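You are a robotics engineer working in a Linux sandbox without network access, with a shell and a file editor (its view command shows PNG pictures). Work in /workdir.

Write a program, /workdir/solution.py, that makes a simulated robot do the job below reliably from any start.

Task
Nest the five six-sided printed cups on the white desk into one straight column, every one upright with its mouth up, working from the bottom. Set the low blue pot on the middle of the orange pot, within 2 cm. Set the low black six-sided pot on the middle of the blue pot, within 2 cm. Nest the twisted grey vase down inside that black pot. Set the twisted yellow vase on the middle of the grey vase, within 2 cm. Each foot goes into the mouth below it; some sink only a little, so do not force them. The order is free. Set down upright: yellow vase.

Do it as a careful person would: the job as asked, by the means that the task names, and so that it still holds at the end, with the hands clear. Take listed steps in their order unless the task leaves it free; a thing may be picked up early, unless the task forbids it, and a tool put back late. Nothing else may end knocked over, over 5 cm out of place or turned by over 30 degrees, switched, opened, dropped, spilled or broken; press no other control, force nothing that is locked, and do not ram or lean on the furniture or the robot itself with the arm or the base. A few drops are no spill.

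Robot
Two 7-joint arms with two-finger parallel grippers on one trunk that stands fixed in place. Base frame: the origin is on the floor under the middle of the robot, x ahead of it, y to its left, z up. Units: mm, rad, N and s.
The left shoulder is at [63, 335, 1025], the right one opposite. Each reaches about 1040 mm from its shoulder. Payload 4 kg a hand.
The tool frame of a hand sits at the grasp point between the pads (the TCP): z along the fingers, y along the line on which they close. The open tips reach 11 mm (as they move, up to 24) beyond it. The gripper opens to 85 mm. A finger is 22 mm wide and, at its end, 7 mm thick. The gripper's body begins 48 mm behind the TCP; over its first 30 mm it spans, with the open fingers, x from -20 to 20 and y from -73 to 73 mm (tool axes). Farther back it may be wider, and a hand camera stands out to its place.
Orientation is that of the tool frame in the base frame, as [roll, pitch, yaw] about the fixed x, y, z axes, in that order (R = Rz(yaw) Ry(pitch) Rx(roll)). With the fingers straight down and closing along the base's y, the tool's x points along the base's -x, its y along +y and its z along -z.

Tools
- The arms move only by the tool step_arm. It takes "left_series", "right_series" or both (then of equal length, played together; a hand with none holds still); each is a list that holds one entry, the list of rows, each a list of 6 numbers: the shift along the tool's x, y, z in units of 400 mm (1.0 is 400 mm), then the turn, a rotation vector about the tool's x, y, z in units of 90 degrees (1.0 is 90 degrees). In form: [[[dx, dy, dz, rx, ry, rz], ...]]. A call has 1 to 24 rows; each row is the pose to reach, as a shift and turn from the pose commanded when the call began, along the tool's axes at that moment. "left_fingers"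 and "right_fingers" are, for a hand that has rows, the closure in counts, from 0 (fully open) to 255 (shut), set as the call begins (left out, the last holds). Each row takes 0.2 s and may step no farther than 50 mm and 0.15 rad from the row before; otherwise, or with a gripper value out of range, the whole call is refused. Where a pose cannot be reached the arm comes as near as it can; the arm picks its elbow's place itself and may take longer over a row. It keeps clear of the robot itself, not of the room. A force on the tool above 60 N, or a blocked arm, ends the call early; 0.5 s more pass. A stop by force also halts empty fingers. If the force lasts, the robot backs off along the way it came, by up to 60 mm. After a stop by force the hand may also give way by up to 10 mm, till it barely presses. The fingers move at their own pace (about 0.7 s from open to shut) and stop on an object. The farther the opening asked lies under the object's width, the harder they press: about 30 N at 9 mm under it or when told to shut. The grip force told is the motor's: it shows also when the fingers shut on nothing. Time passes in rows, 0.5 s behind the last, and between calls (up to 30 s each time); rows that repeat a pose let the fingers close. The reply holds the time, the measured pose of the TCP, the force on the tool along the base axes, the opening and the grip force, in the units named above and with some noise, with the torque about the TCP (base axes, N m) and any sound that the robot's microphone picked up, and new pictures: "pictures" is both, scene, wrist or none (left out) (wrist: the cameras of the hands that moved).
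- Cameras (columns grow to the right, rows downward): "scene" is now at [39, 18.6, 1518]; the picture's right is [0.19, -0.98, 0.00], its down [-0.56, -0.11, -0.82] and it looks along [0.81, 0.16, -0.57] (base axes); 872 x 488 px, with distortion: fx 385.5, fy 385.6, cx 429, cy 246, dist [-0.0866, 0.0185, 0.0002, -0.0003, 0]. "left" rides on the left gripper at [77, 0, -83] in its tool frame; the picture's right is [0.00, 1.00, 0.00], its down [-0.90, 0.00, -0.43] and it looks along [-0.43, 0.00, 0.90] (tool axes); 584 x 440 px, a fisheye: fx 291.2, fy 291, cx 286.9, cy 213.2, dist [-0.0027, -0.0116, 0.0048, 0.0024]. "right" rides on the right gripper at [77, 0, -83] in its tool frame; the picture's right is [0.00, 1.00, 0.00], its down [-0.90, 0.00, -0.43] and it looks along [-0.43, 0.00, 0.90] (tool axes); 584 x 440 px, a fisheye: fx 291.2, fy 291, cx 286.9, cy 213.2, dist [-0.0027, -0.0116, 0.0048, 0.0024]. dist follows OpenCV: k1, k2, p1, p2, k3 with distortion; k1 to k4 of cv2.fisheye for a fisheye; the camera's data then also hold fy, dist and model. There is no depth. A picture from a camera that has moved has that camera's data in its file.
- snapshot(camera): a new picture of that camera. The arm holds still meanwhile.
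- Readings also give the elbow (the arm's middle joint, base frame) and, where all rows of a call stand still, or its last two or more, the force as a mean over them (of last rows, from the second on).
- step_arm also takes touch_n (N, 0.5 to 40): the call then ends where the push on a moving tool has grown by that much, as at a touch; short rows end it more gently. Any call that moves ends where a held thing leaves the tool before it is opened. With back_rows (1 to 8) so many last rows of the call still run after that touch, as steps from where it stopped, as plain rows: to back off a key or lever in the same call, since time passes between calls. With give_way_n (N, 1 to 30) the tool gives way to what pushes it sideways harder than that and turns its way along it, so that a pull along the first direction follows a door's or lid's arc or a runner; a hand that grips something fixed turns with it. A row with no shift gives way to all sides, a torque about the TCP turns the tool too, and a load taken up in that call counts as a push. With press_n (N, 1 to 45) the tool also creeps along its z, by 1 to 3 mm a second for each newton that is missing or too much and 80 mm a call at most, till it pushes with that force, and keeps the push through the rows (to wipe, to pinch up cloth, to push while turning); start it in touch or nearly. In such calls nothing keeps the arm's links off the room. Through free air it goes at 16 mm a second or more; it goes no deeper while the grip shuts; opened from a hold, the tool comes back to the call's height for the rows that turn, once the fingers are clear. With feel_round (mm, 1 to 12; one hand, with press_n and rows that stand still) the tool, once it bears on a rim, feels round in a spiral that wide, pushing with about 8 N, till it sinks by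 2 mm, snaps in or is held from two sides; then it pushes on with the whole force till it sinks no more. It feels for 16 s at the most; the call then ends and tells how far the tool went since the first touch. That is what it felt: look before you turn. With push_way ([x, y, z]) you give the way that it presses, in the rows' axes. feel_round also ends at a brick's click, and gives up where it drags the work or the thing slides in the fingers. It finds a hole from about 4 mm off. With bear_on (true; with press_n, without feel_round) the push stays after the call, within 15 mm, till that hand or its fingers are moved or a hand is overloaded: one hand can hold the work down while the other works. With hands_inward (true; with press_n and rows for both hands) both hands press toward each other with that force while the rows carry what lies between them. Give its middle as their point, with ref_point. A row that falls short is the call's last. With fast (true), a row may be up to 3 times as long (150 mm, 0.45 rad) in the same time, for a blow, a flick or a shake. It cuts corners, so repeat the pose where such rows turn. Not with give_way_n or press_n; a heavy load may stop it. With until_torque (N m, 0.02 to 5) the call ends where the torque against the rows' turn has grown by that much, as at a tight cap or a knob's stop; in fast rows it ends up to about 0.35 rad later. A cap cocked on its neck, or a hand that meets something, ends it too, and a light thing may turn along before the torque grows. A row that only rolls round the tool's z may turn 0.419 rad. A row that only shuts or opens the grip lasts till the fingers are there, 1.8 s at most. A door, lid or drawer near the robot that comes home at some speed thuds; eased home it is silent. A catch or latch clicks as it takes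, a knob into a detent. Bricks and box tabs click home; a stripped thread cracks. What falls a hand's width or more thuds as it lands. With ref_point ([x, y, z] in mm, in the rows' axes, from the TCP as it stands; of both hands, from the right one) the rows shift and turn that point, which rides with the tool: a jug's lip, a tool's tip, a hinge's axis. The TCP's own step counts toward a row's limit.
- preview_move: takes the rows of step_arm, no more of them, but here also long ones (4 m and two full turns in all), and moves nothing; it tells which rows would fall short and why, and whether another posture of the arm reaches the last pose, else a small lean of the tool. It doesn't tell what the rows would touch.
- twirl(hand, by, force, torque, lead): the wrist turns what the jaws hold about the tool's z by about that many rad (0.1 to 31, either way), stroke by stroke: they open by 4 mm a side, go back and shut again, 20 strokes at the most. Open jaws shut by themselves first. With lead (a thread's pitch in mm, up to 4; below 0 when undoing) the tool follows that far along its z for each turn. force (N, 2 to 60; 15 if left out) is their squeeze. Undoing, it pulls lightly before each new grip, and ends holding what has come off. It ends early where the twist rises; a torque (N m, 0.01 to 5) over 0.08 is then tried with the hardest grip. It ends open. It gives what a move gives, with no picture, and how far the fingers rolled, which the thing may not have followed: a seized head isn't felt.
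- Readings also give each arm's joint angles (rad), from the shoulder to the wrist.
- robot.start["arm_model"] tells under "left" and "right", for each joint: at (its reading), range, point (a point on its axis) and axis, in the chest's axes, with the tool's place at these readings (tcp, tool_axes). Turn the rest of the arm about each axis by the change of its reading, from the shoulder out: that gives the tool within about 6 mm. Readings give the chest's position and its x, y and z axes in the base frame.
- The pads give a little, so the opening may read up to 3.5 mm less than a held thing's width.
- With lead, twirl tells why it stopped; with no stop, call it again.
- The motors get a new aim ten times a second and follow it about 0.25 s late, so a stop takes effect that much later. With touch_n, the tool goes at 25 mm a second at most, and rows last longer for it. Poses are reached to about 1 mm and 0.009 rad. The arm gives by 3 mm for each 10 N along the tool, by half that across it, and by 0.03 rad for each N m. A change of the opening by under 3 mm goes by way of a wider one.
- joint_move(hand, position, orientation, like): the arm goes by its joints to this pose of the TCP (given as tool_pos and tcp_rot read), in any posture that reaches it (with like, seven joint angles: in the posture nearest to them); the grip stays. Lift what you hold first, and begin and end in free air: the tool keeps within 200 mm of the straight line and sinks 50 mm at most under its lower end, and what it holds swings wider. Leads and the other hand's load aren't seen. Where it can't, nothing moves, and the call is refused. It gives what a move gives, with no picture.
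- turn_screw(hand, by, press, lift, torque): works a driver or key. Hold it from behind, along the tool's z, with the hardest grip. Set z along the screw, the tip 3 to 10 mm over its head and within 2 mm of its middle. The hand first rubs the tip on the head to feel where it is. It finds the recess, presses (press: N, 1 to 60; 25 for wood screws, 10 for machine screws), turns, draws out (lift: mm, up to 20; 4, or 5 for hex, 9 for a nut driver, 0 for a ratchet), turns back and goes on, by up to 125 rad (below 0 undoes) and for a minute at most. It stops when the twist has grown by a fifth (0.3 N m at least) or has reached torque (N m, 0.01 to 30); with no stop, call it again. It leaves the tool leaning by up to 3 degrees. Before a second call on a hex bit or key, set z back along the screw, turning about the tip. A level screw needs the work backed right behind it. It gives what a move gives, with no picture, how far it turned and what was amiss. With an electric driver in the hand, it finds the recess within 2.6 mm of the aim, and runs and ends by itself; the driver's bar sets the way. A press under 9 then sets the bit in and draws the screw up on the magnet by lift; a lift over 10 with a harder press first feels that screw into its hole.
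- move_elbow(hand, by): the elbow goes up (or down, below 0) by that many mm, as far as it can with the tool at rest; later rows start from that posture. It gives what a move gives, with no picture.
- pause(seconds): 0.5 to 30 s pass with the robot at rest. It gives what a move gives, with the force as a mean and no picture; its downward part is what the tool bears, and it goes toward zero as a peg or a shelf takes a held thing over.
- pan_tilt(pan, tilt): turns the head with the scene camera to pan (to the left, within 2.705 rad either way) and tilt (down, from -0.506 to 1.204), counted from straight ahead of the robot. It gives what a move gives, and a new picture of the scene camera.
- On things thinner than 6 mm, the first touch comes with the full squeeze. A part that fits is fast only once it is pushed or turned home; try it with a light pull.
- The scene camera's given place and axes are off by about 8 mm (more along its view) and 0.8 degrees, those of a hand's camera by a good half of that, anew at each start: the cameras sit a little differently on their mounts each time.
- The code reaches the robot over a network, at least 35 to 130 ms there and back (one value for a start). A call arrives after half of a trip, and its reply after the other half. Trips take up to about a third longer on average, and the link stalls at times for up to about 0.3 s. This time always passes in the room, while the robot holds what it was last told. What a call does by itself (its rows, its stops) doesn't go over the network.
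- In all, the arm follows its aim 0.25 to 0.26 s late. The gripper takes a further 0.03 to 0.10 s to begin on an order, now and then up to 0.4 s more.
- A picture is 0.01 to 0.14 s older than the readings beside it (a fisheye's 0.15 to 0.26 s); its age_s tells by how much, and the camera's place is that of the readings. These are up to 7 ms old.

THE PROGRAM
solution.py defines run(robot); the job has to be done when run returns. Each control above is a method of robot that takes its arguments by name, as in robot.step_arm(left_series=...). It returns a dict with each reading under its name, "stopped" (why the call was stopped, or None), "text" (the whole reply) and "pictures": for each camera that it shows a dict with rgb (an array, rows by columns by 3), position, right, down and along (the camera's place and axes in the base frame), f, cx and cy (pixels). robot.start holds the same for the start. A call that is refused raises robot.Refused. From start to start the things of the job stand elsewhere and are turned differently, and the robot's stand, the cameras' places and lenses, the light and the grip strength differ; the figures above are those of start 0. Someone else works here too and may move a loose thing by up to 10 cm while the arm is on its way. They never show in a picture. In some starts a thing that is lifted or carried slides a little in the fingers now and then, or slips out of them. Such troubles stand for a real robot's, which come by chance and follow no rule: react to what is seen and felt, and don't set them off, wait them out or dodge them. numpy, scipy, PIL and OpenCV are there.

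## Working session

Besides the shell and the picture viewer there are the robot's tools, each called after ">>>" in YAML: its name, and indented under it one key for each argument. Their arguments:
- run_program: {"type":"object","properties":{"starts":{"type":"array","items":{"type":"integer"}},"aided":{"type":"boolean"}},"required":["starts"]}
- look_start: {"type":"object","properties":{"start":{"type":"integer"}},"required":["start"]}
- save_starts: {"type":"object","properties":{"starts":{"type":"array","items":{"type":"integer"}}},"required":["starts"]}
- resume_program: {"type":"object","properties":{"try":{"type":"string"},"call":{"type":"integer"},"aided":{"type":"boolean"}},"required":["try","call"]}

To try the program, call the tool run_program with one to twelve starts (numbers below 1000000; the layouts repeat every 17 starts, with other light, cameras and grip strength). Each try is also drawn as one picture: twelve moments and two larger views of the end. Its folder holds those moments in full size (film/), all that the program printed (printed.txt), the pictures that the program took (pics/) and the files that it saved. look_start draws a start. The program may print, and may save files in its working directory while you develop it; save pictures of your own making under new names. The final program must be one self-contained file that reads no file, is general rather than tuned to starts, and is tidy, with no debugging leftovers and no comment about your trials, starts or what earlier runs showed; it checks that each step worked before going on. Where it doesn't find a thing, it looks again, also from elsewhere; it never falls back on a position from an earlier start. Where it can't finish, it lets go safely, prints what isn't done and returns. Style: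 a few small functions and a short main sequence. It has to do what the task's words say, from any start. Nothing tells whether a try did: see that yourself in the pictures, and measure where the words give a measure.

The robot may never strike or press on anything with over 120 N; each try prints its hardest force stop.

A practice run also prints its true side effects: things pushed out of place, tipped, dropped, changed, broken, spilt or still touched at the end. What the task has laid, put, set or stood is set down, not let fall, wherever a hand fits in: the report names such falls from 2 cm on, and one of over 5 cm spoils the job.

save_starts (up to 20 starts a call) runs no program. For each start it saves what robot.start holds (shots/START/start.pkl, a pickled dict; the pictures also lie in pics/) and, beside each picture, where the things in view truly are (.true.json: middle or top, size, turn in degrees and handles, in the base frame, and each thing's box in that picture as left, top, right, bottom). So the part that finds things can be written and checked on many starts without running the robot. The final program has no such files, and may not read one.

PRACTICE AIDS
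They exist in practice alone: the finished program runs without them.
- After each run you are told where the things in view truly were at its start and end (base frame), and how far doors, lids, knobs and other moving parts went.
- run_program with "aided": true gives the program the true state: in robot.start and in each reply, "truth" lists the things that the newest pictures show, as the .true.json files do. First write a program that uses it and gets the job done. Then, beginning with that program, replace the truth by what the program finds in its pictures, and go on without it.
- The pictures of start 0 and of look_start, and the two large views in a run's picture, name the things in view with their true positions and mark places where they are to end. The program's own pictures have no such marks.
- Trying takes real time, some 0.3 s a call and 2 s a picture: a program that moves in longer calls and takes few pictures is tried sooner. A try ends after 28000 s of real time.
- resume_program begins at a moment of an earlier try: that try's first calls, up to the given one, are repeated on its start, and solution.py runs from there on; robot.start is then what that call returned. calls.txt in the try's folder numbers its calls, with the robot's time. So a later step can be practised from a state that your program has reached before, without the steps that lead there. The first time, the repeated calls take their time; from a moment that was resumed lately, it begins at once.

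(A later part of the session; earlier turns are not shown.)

View /workdir/pics/m0.png

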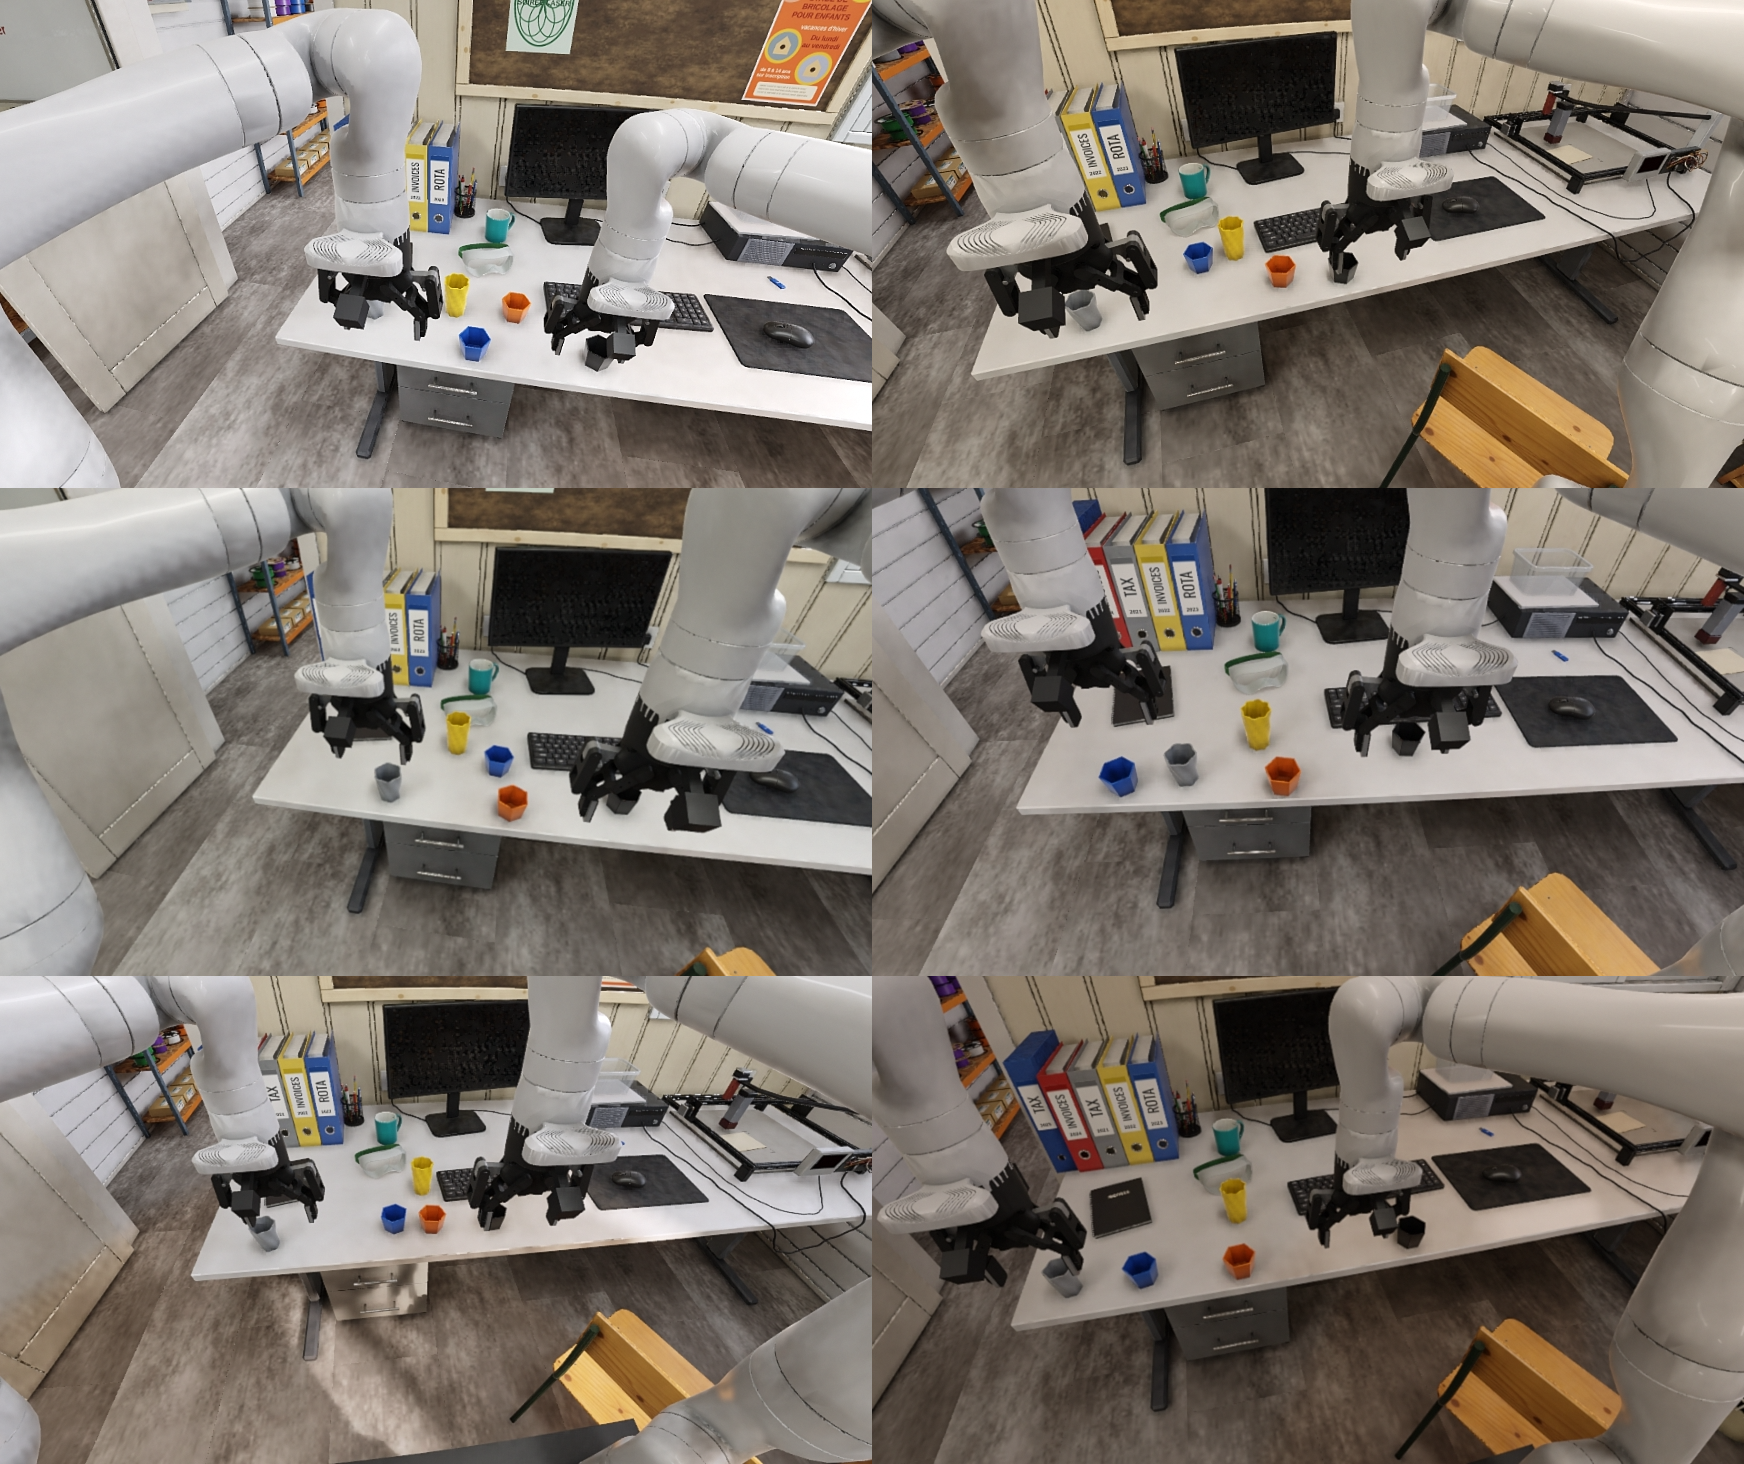

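View /workdir/pics/m1.png

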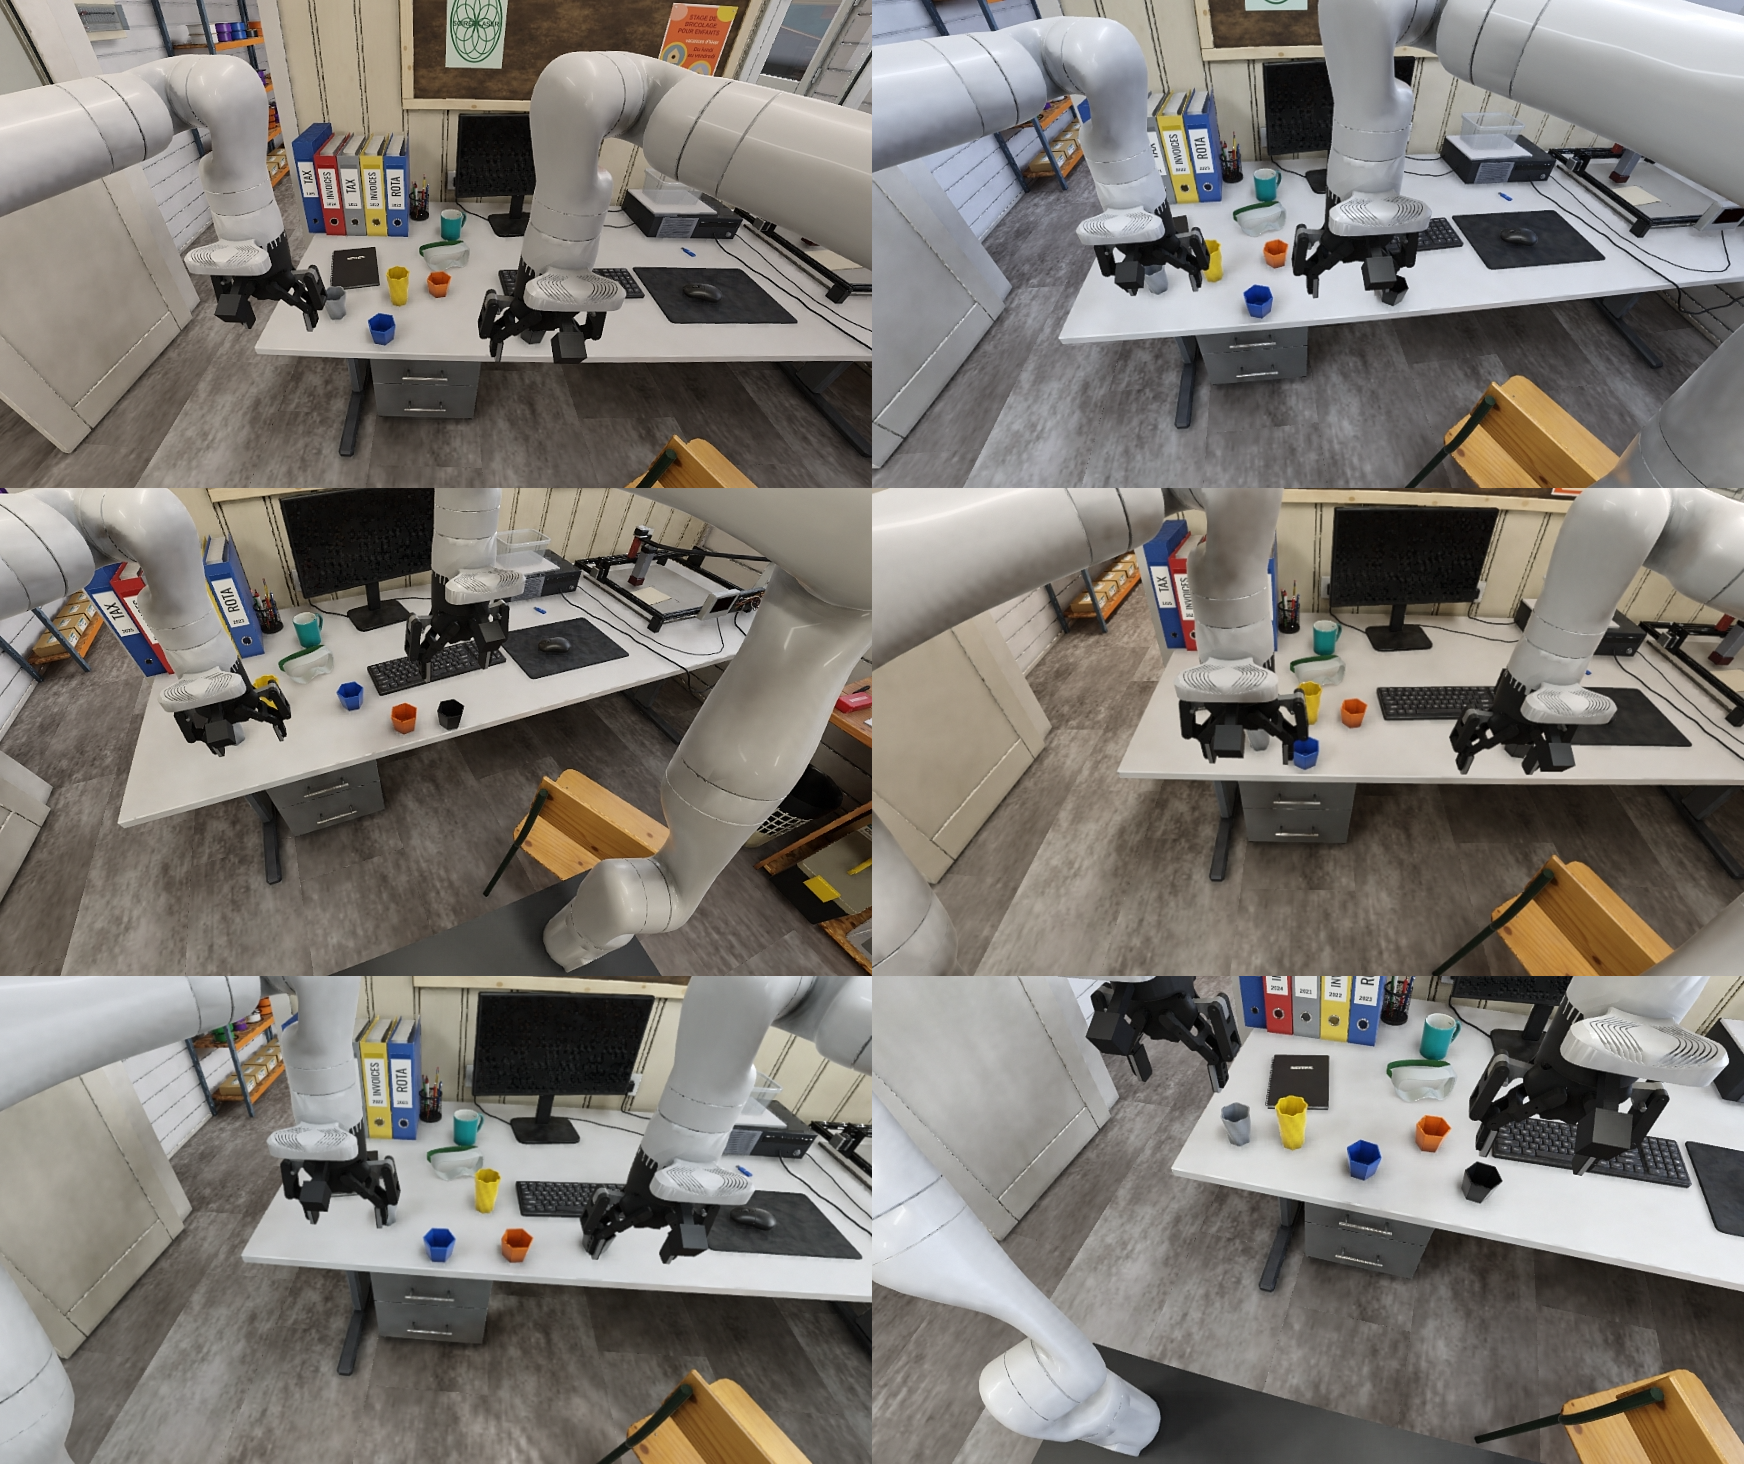

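View /workdir/pics/m2.png

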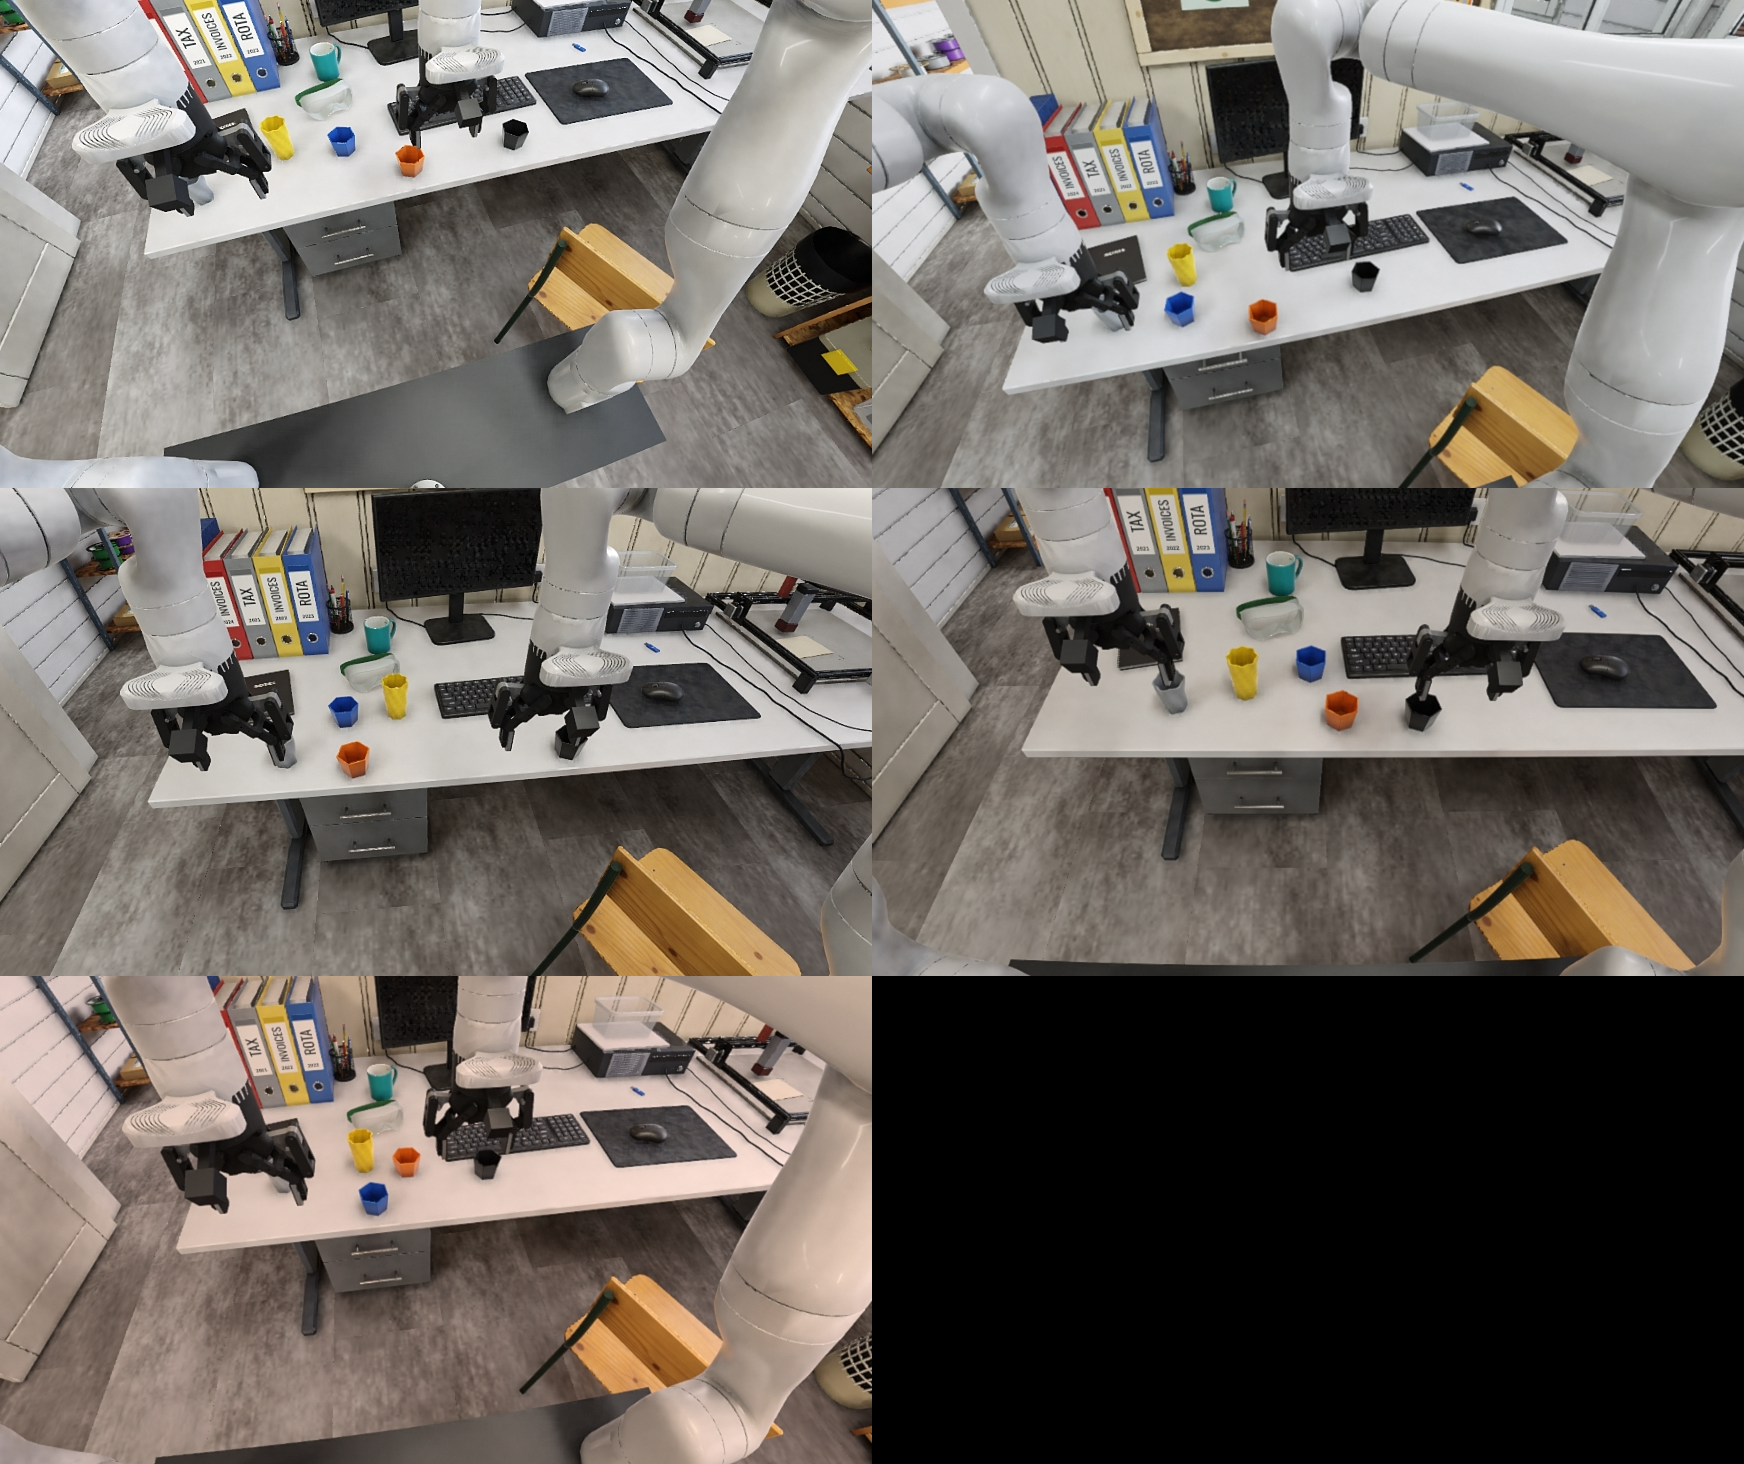

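```bash
mkdir -p /workdir/dev; cd /workdir; cat > dev/base.py <<'EOF'
import numpy as np, cv2, pickle, time
from scipy.spatial.transform import Rotation as Rot

def down(yaw=0.0, lean=0.0):
    """Fingers down, turned by yaw; lean>0 points the fingers forward."""
    R0 = np.diag([-1.0, 1.0, -1.0])
    return Rot.from_euler('z', yaw).as_matrix() @ Rot.from_euler('y', -lean).as_matrix() @ R0

class Arm:
    def __init__(s, robot, side):
        s.robot, s.side = robot, side
        s.last = robot.start
        s.p = np.array(robot.start[side + '_tool_pos'], float)
        s.R = Rot.from_euler('xyz', robot.start[side + '_tcp_rot']).as_matrix()
    def meas(s):
        return np.array(s.last[s.side + '_tool_pos'], float), Rot.from_euler('xyz', s.last[s.side + '_tcp_rot']).as_matrix()
    def go(s, p, R=None, step=45.0, fingers=None, pictures=None, hold=0, **kw):
        R = s.R if R is None else R
        p = np.array(p, float)
        while True:
            d = s.R.T @ (p - s.p)
            w = Rot.from_matrix(s.R.T @ R).as_rotvec()
            n = max(1, int(np.ceil(max(np.linalg.norm(d) / step, np.linalg.norm(w) / 0.14))))
            m = min(n, 24 - hold)
            rows = [list(d * (i / n) / 400) + list(w * (i / n) / (np.pi / 2)) for i in range(1, m + 1)]
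            a = dict(kw)
            if m == n:
                rows += [rows[-1]] * hold
                if pictures: a['pictures'] = pictures
            if fingers is not None: a[s.side + '_fingers'] = fingers
            a[s.side + '_series'] = [rows]
            s.last = r = s.robot.step_arm(**a)
            if r['stopped']:
                s.p, s.R = s.meas()
                return r
            s.p = s.p + s.R @ d * (m / n)
            s.R = s.R @ Rot.from_rotvec(w * m / n).as_matrix()
            if m == n:
                return r
EOF
cat > dev/e1.py <<'EOF'

def run(robot):
    L, Rr = Arm(robot, 'left'), Arm(robot, 'right')
    T = robot.start['truth']
    print(T)
    if isinstance(T, dict): T = T['things']
    shots = []
    def look(a, p, R, tag):
        r = a.go(p, R, pictures='wrist', hold=1)
        print(tag, np.round(p), r['stopped'], r[a.side + '_tool_pos'], r[a.side + '_tcp_rot'], r[a.side + '_joint angles'])
        shots.append((tag, r['pictures'][a.side], r[a.side + '_tool_pos'], r[a.side + '_tcp_rot']))
        return r
    Rr.go([380, -520, 1150])
    r = L.go([380, 520, 1150], pictures='scene')
    print(r['text'])
    cups = {'blue': (650, 21, 845), 'grey': (735, 294, 868), 'yellow': (783, 83, 896), 'orange': (794, -74, 845), 'black': (674, -270, 845)}
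    for a, names in ((L, ['grey', 'yellow', 'blue']), (Rr, ['black', 'orange'])):
        for n in names:
            x, y, top = cups[n]
            a.go([x, y, 1000], down())
            look(a, [x, y, top + 90], down(), n + '_hi')
            look(a, [x, y, top + 35], down(), n + '_lo')
            a.go([x, y, 1000], down())
            if n != 'yellow': look(a, [x + 77, y, 940], down(), n + '_top')
            else: look(a, [x + 77, y, 960], down(), n + '_top')
            a.go([x, y, 1000], down())
        a.go([380, 520 if a is L else -520, 1150], down())
    pickle.dump(shots, open('shots.pkl', 'wb'))
EOF
cat dev/base.py dev/e1.py > solution.py
```

```text
(no output)
```

>>> run_program:
  starts: [0]
  aided: true

```text
start 0: the program ran to its end; ended at 62 s after 34 calls; force stops 0; side effects: none; picture: runs/002_start0/film.png
truly, at the start (base frame, mm): printed pot middle [650.0, 21.0, 817.0], turned 30.0 degrees; printed pot middle [794.0, -74.0, 817.0], turned -33.0 degrees; printed pot middle [674.0, -270.0, 817.0], turned 1.0 degrees; printed vase middle [735.0, 294.0, 829.0], turned 18.0 degrees; printed vase middle [783.0, 83.0, 843.0], turned 21.0 degrees
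truly, at the end (base frame, mm): printed pot middle [650.0, 21.0, 817.0], turned 30.0 degrees; printed pot middle [794.0, -74.0, 817.0], turned -33.0 degrees; printed pot middle [674.0, -270.0, 817.0], turned 1.0 degrees; printed vase middle [735.0, 294.0, 829.0], turned 18.0 degrees; printed vase middle [783.0, 83.0, 843.0], turned 21.0 degrees
 [-0.02, 0.01, 0.02]
left_opening: 85.3
left_grip_force: 0.0
left_joint angles: [-1.384, 0.702, -1.838, 1.344, 0.723, 1.916, 2.899]
left_elbow: [99.4, 592.0, 1349.8]
right_tool_pos: [380.3, -520.0, 1149.5]
right_tcp_rot: [3.142, 0.0, 3.142]
right_force: [-0.3, 0.8, 0.7]
right_wrist_torque: [0.0, -0.02, 0.0]
right_opening: 85.2
right_grip_force: 0.0
right_joint angles: [-1.44, 0.567, -1.656, 1.347, 0.581, 1.803, 3.06]
right_elbow: [76.2, -550.2, 1382.0]
left joints allow a turn about the tool's z of: [0.175, -6.283]
chest position: [0.0, 0.0, 1024.8]
chest axes: [[1.0, 0.0, 0.0], [0.0, 1.0, 0.0], [0.0, 0.0, 1.0]]
head pan, tilt: [0.194, 0.607]
grey_hi [735 294 958] None [735.3, 293.3, 959.1] [3.141, 0.0, -3.141] [-0.105, 1.171, -1.18, 0.4, 1.063, 1.794, 2.868]
grey_lo [735 294 903] None [735.1, 293.8, 902.5] [3.141, 0.0, -3.141] [-0.18, 1.223, -1.223, 0.588, 1.096, 1.677, 2.77]
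grey_top [812 294 940] None [742.1, 294.4, 992.7] [3.14, 0.009, 3.141] [0.033, 1.187, -1.134, 0.07, 1.112, 1.916, 3.042]
yellow_hi [783  83 986] None [694.4, 160.1, 1037.8] [3.14, 0.01, 3.142] [0.173, 1.091, -1.185, 0.23, 1.094, 1.946, 2.742]
yellow_lo [783  83 931] None [694.9, 160.3, 982.6] [3.14, 0.009, 3.142] [0.044, 1.11, -1.206, 0.532, 1.037, 1.787, 2.592]
yellow_top [860  83 960] None [696.7, 159.9, 1049.2] [3.141, 0.014, -3.141] [0.264, 1.112, -1.103, 0.019, 1.098, 2.009, 2.861]
blue_hi [650  21 935] None [487.1, 100.5, 1021.3] [-3.141, 0.01, 3.142] [-0.15, 0.785, -1.344, 1.353, 0.77, 1.564, 2.032]
blue_lo [650  21 880] None [488.2, 99.7, 966.0] [-3.141, 0.01, 3.142] [-0.157, 0.85, -1.319, 1.464, 0.833, 1.45, 1.972]
blue_top [727  21 940] None [564.0, 99.3, 1026.9] [-3.14, 0.012, -3.141] [-0.045, 0.885, -1.271, 1.052, 0.848, 1.677, 2.201]
black_hi [ 674 -270  935] None [674.2, -270.7, 934.3] [3.142, 0.0, 3.142] [-0.267, 1.042, -1.101, 0.929, 0.878, 1.56, 2.611]
black_lo [ 674 -270  880] None [674.5, -270.3, 879.2] [3.142, 0.0, 3.142] [-0.284, 1.093, -1.068, 1.023, 0.902, 1.445, 2.571]
black_top [ 751 -270  940] None [751.5, -270.2, 939.5] [3.142, -0.002, 3.142] [0.007, 1.218, -0.991, 0.225, 0.935, 1.794, 2.941]
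orange_hi [794 -74 935] None [723.9, -187.5, 935.4] [3.14, 0.004, 3.14] [0.028, 1.182, -1.127, 0.475, 1.009, 1.726, 2.681]
orange_lo [794 -74 880] None [724.1, -188.7, 879.7] [3.14, 0.002, 3.14] [-0.03, 1.232, -1.145, 0.621, 1.035, 1.613, 2.611]
orange_top [871 -74 940] None [727.1, -188.3, 995.7] [3.138, 0.012, 3.14] [0.178, 1.175, -1.066, 0.096, 1.033, 1.908, 2.873]
```

```bash
cd /workdir; ls runs/002_start0 runs/002_start0/pics; head -c 2500 runs/002_start0/printed.txt; cat runs/002_start0/calls.txt | head -20; python3 -c "
import pickle
from PIL import Image
S=pickle.load(open('runs/002_start0/shots.pkl','rb'))
W=Image.new('RGB',(584*3,440*3))
for i,k in enumerate([0,1,3,4,9,10,11,13,8]):
    W.paste(Image.fromarray(S[k][1]['rgb']),((i%3)*584,(i//3)*440))
W.save('pics/a.png')
"
```

```text
runs/002_start0:
calls.txt
film
film.png
pics
printed.txt
shots.pkl
solution.py

runs/002_start0/pics:
000_left.json
000_left.png
000_right.json
000_right.png
000_scene.json
000_scene.png
002_scene.json
002_scene.png
004_left.json
004_left.png
006_left.json
006_left.png
008_left.json
008_left.png
012_left.json
012_left.png
013_left.json
013_left.png
016_left.json
016_left.png
019_left.json
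019_left.png
021_left.json
021_left.png
023_left.json
023_left.png
028_right.json
028_right.png
030_right.json
030_right.png
032_right.json
032_right.png
036_right.json
036_right.png
037_right.json
037_right.png
040_right.json
040_right.png
[{'name': 'printed pot', 'centre': [650.0, 21.0, 817.0], 'size': [76.0, 76.0, 55.0], 'yaw': 30.0, 'tilt': 0, 'foot_top_z': [790.0, 845.0]}, {'name': 'printed pot', 'centre': [794.0, -74.0, 817.0], 'size': [76.0, 76.0, 55.0], 'yaw': -33.0, 'tilt': 0, 'foot_top_z': [790.0, 845.0]}, {'name': 'printed pot', 'centre': [674.0, -270.0, 817.0], 'size': [76.0, 76.0, 55.0], 'yaw': 1.0, 'tilt': 0, 'foot_top_z': [790.0, 845.0]}, {'name': 'printed vase', 'centre': [735.0, 294.0, 829.0], 'size': [64.0, 64.0, 78.0], 'yaw': 18.0, 'tilt': 0, 'foot_top_z': [790.0, 868.0]}, {'name': 'printed vase', 'centre': [783.0, 83.0, 843.0], 'size': [64.0, 64.0, 106.0], 'yaw': 21.0, 'tilt': 0, 'foot_top_z': [790.0, 896.0]}]
t: 8.9
left_tool_pos: [381.1, 519.1, 1150.9]
left_tcp_rot: [3.141, 0.0, -3.141]
left_force: [-0.2, 0.8, 0.1]
left_wrist_torque: [-0.02, 0.01, 0.02]
left_opening: 85.3
left_grip_force: 0.0
left_joint angles: [-1.384, 0.702, -1.838, 1.344, 0.723, 1.916, 2.899]
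left_elbow: [99.4, 592.0, 1349.8]
right_tool_pos: [380.3, -520.0, 1149.5]
right_tcp_rot: [3.142, 0.0, 3.142]
right_force: [-0.3, 0.8, 0.7]
right_wrist_torque: [0.0, -0.02, 0.0]
right_opening: 85.2
right_grip_force: 0.0
right_joint angles: [-1.44, 0.567, -1.656, 1.347, 0.581, 1.803, 3.06]
right_elbow: [76.2, -550.2, 1382.0]
left joints allow a turn about the tool's z of: [0.175, -6.283]
chest position: [0.0, 0.0, 1024.8]
chest axes: [[1.0, 0.0, 0.0], [0.0, 1.0, 0.0], [0.0, 0.0, 1.0]]
head pan, tilt: [0.194, 0.607]
grey_hi [735 294 958] None [735.3, 293.3, 959.1] [3.141, 0.0, -3.141] [-0.105, 1.171, -1.18, 0.4, 1.063, 1.794, 2.868]
grey_lo [735 294 903] None [735.1, 293.8, 902.5] [3.141, 0.0, -3.141] [-0.18, 1.223, -1.223, 0.588, 1.096, 1.677, 2.77]
grey_top [812 294 940] None [742.1, 294.4, 992.7] [3.14, 0.009, 3.141] [0.033, 1.187, -1.134, 0.07, 1.112, 1.916, 3.042]
yellow_hi [783  83 986] None [694.4, 160.1, 1037.8] [3.14, 0.01, 3.142] [0.173, 1.091, -1.185, 0.23, 1.094, 1.946, 2.742]
yellow_lo [783  83 931] None [694.9, 160.3, 982.6] [3.14, 0.009, 3.142] [0.044, 1.11, -1.206, 0.532, 1.037, 1.787, 2.592]
yellow_top [860  83 960] None [696.7, 159.9, 1049.2] [3.141, 0.014, -3.141] [0.264, 1.112, -1.103, 0.019, 1.098, 2.009, 2.861]
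blue_hi [650  21 935] None [487.1, 100.5, 1021.3] [-3.141, 0.01, 3.142] [-0.15, 0.785, -1.344, 1.353, 0.77, 1.564, 2.032]
blue_lo [650  21 880] None [488.2, 99.7, 966.0] [-3.141, 0.01, 3.142] [-0.157, 0.85, -1.319, 1.464, 0.833, 1.45, 1.972]
blue_top [727  21 940] None [564.0, 99.3, 10261 3.0 s step_arm
2 8.9 s step_arm
3 12.0 s step_arm
4 14.0 s step_arm
5 15.1 s step_arm
6 16.6 s step_arm
7 17.5 s step_arm
8 19.0 s step_arm
9 20.6 s step_arm
10 21.6 s step_arm
11 22.8 s step_arm
12 24.2 s step_arm
13 25.1 s step_arm
14 26.6 s step_arm
15 28.2 s step_arm
16 29.3 s step_arm
17 30.5 s step_arm
18 31.7 s step_arm
19 33.1 s step_arm
20 34.3 s step_arm
```

View /workdir/pics/a.png

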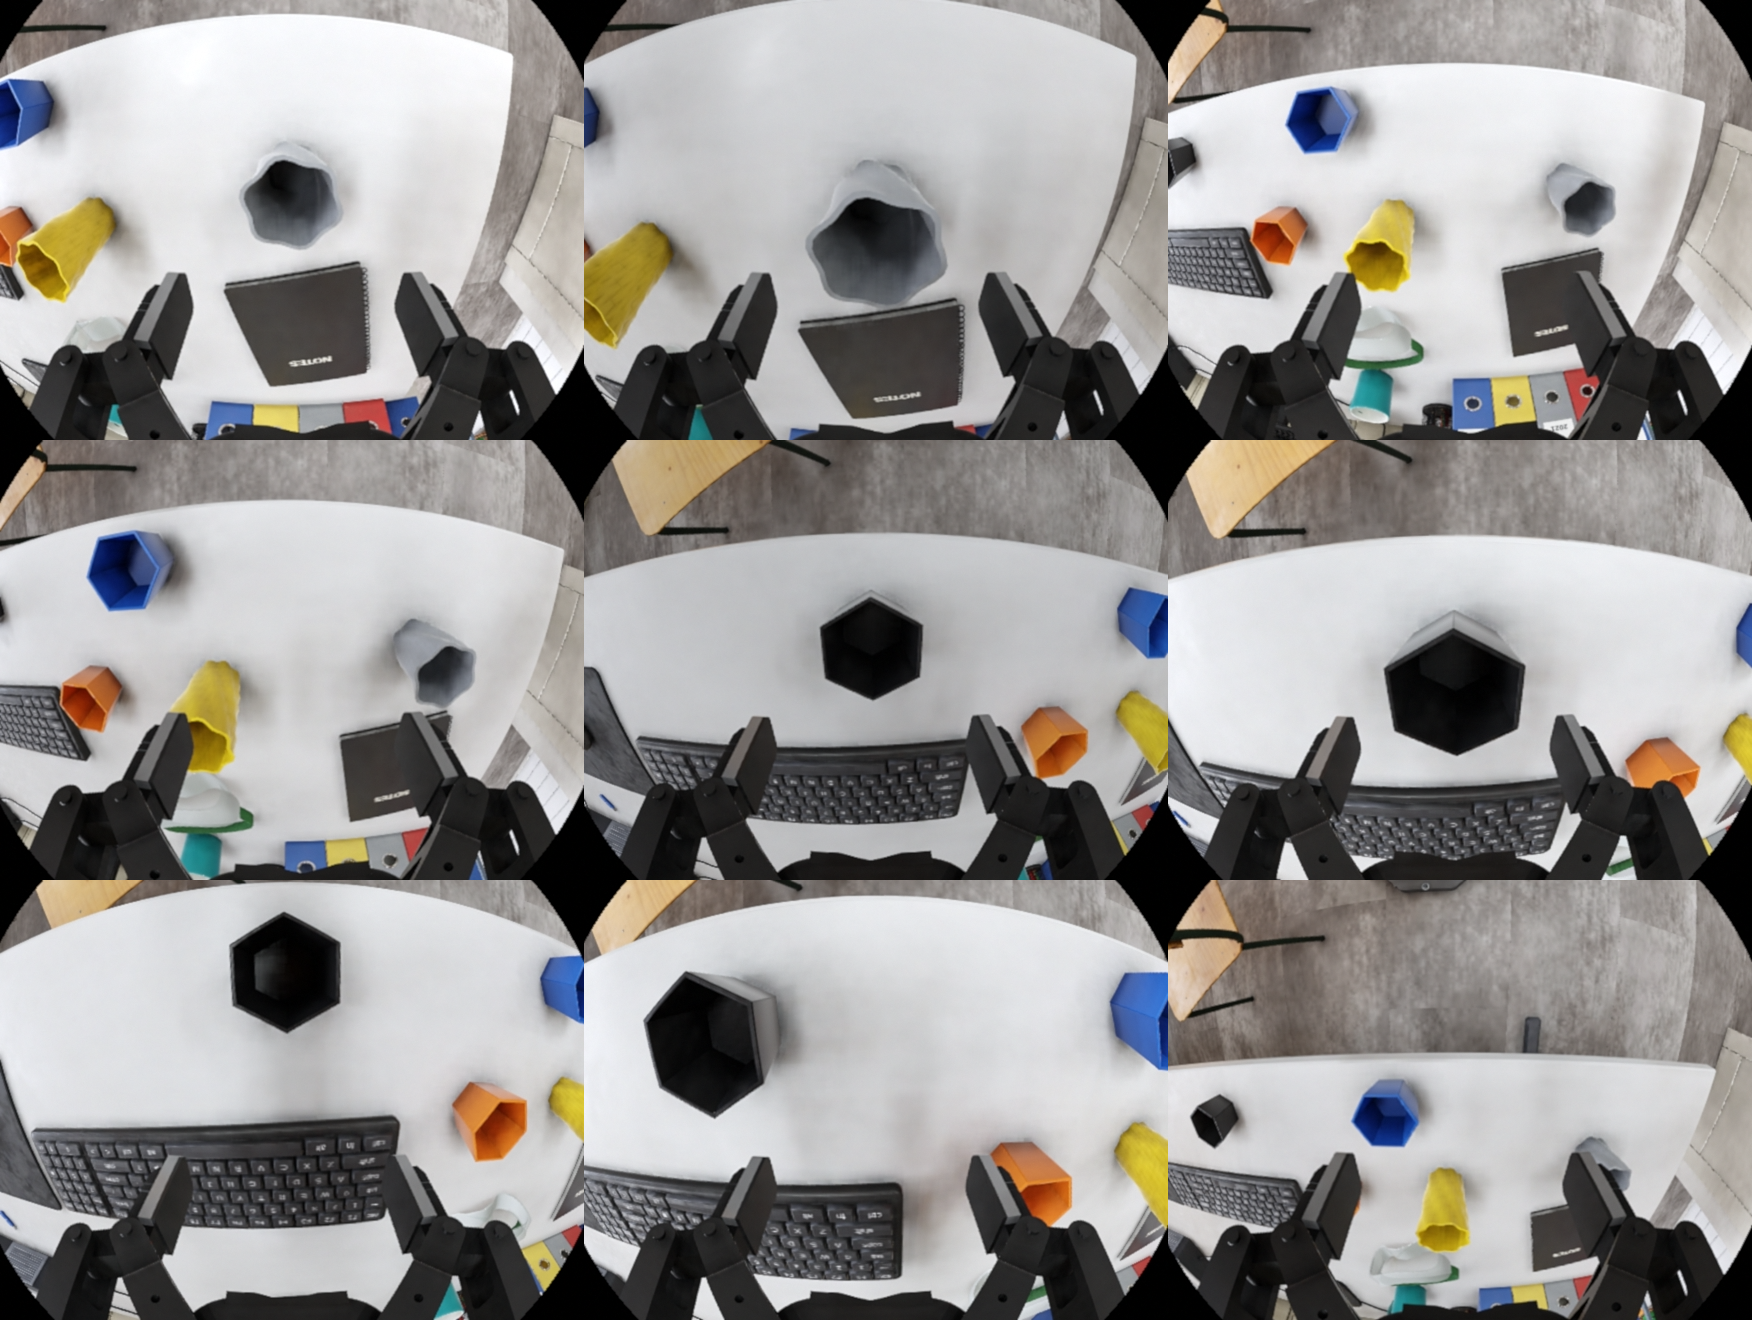

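```bash
cd /workdir; cat > dev/cam.py <<'EOF'
import numpy as np, cv2
def project(cam, P):
    P = np.asarray(P, float)
    d = P - cam['position']
    x, y, z = d @ cam['right'], d @ cam['down'], d @ cam['along']
    k = cam['dist']
    if cam['model'] == 'fisheye':
        r = np.maximum(np.hypot(x, y), 1e-9)
        t = np.arctan2(r, z); t2 = t * t
        s = t * (1 + t2 * (k[0] + t2 * (k[1] + t2 * (k[2] + t2 * k[3])))) / r
        u, v = x * s, y * s
    else:
        a, b = x / z, y / z
        r2 = a * a + b * b
        s = 1 + r2 * (k[0] + r2 * (k[1] + r2 * k[4]))
        u = a * s + 2 * k[2] * a * b + k[3] * (r2 + 2 * a * a)
        v = b * s + k[2] * (r2 + 2 * b * b) + 2 * k[3] * a * b
    return np.stack([cam['cx'] + cam['f'] * u, cam['cy'] + cam['fy'] * v], -1)
def plane(cam, c, ex, ey, half, res):
    g = np.arange(-half, half, res) + res / 2
    P = np.array(c, float) + g[None, :, None] * np.array(ex, float) + g[:, None, None] * np.array(ey, float)
    uv = project(cam, P).astype(np.float32)
    return cv2.remap(cam['rgb'], uv[..., 0], uv[..., 1], cv2.INTER_CUBIC)
def grid(im, half, res, step=10):
    im = im.copy()
    for t in np.arange(-half, half + 1, step):
        q = int(round((t + half) / res))
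        for u in np.arange(-half, half + 1, step):
            w = int(round((u + half) / res))
            cv2.circle(im, (q, w), 1 if (t or u) else 3, (255, 0, 0), -1)
    return im
EOF
python3 -c "
import pickle,sys
sys.path.insert(0,'dev')
from cam import *
from PIL import Image
S=pickle.load(open('runs/002_start0/shots.pkl','rb'))
W=Image.new('RGB',(500*3,500*2))
L=[(1,(735,294,868)),(0,(735,294,868)),(3,(783,83,896)),(10,(674,-270,845)),(11,(674,-270,845)),(4,(650,21,790))]
for i,(k,c) in enumerate(L):
    im=plane(S[k][1],c,(0,-1,0),(-1,0,0),50,0.2)
    if i in(3,4): im=(255*(im/255.)**0.5).astype('uint8')
    W.paste(Image.fromarray(grid(im,50,0.2)),((i%3)*500,(i//3)*500))
W.save('pics/a.png')
"
```

```text
(no output)
```

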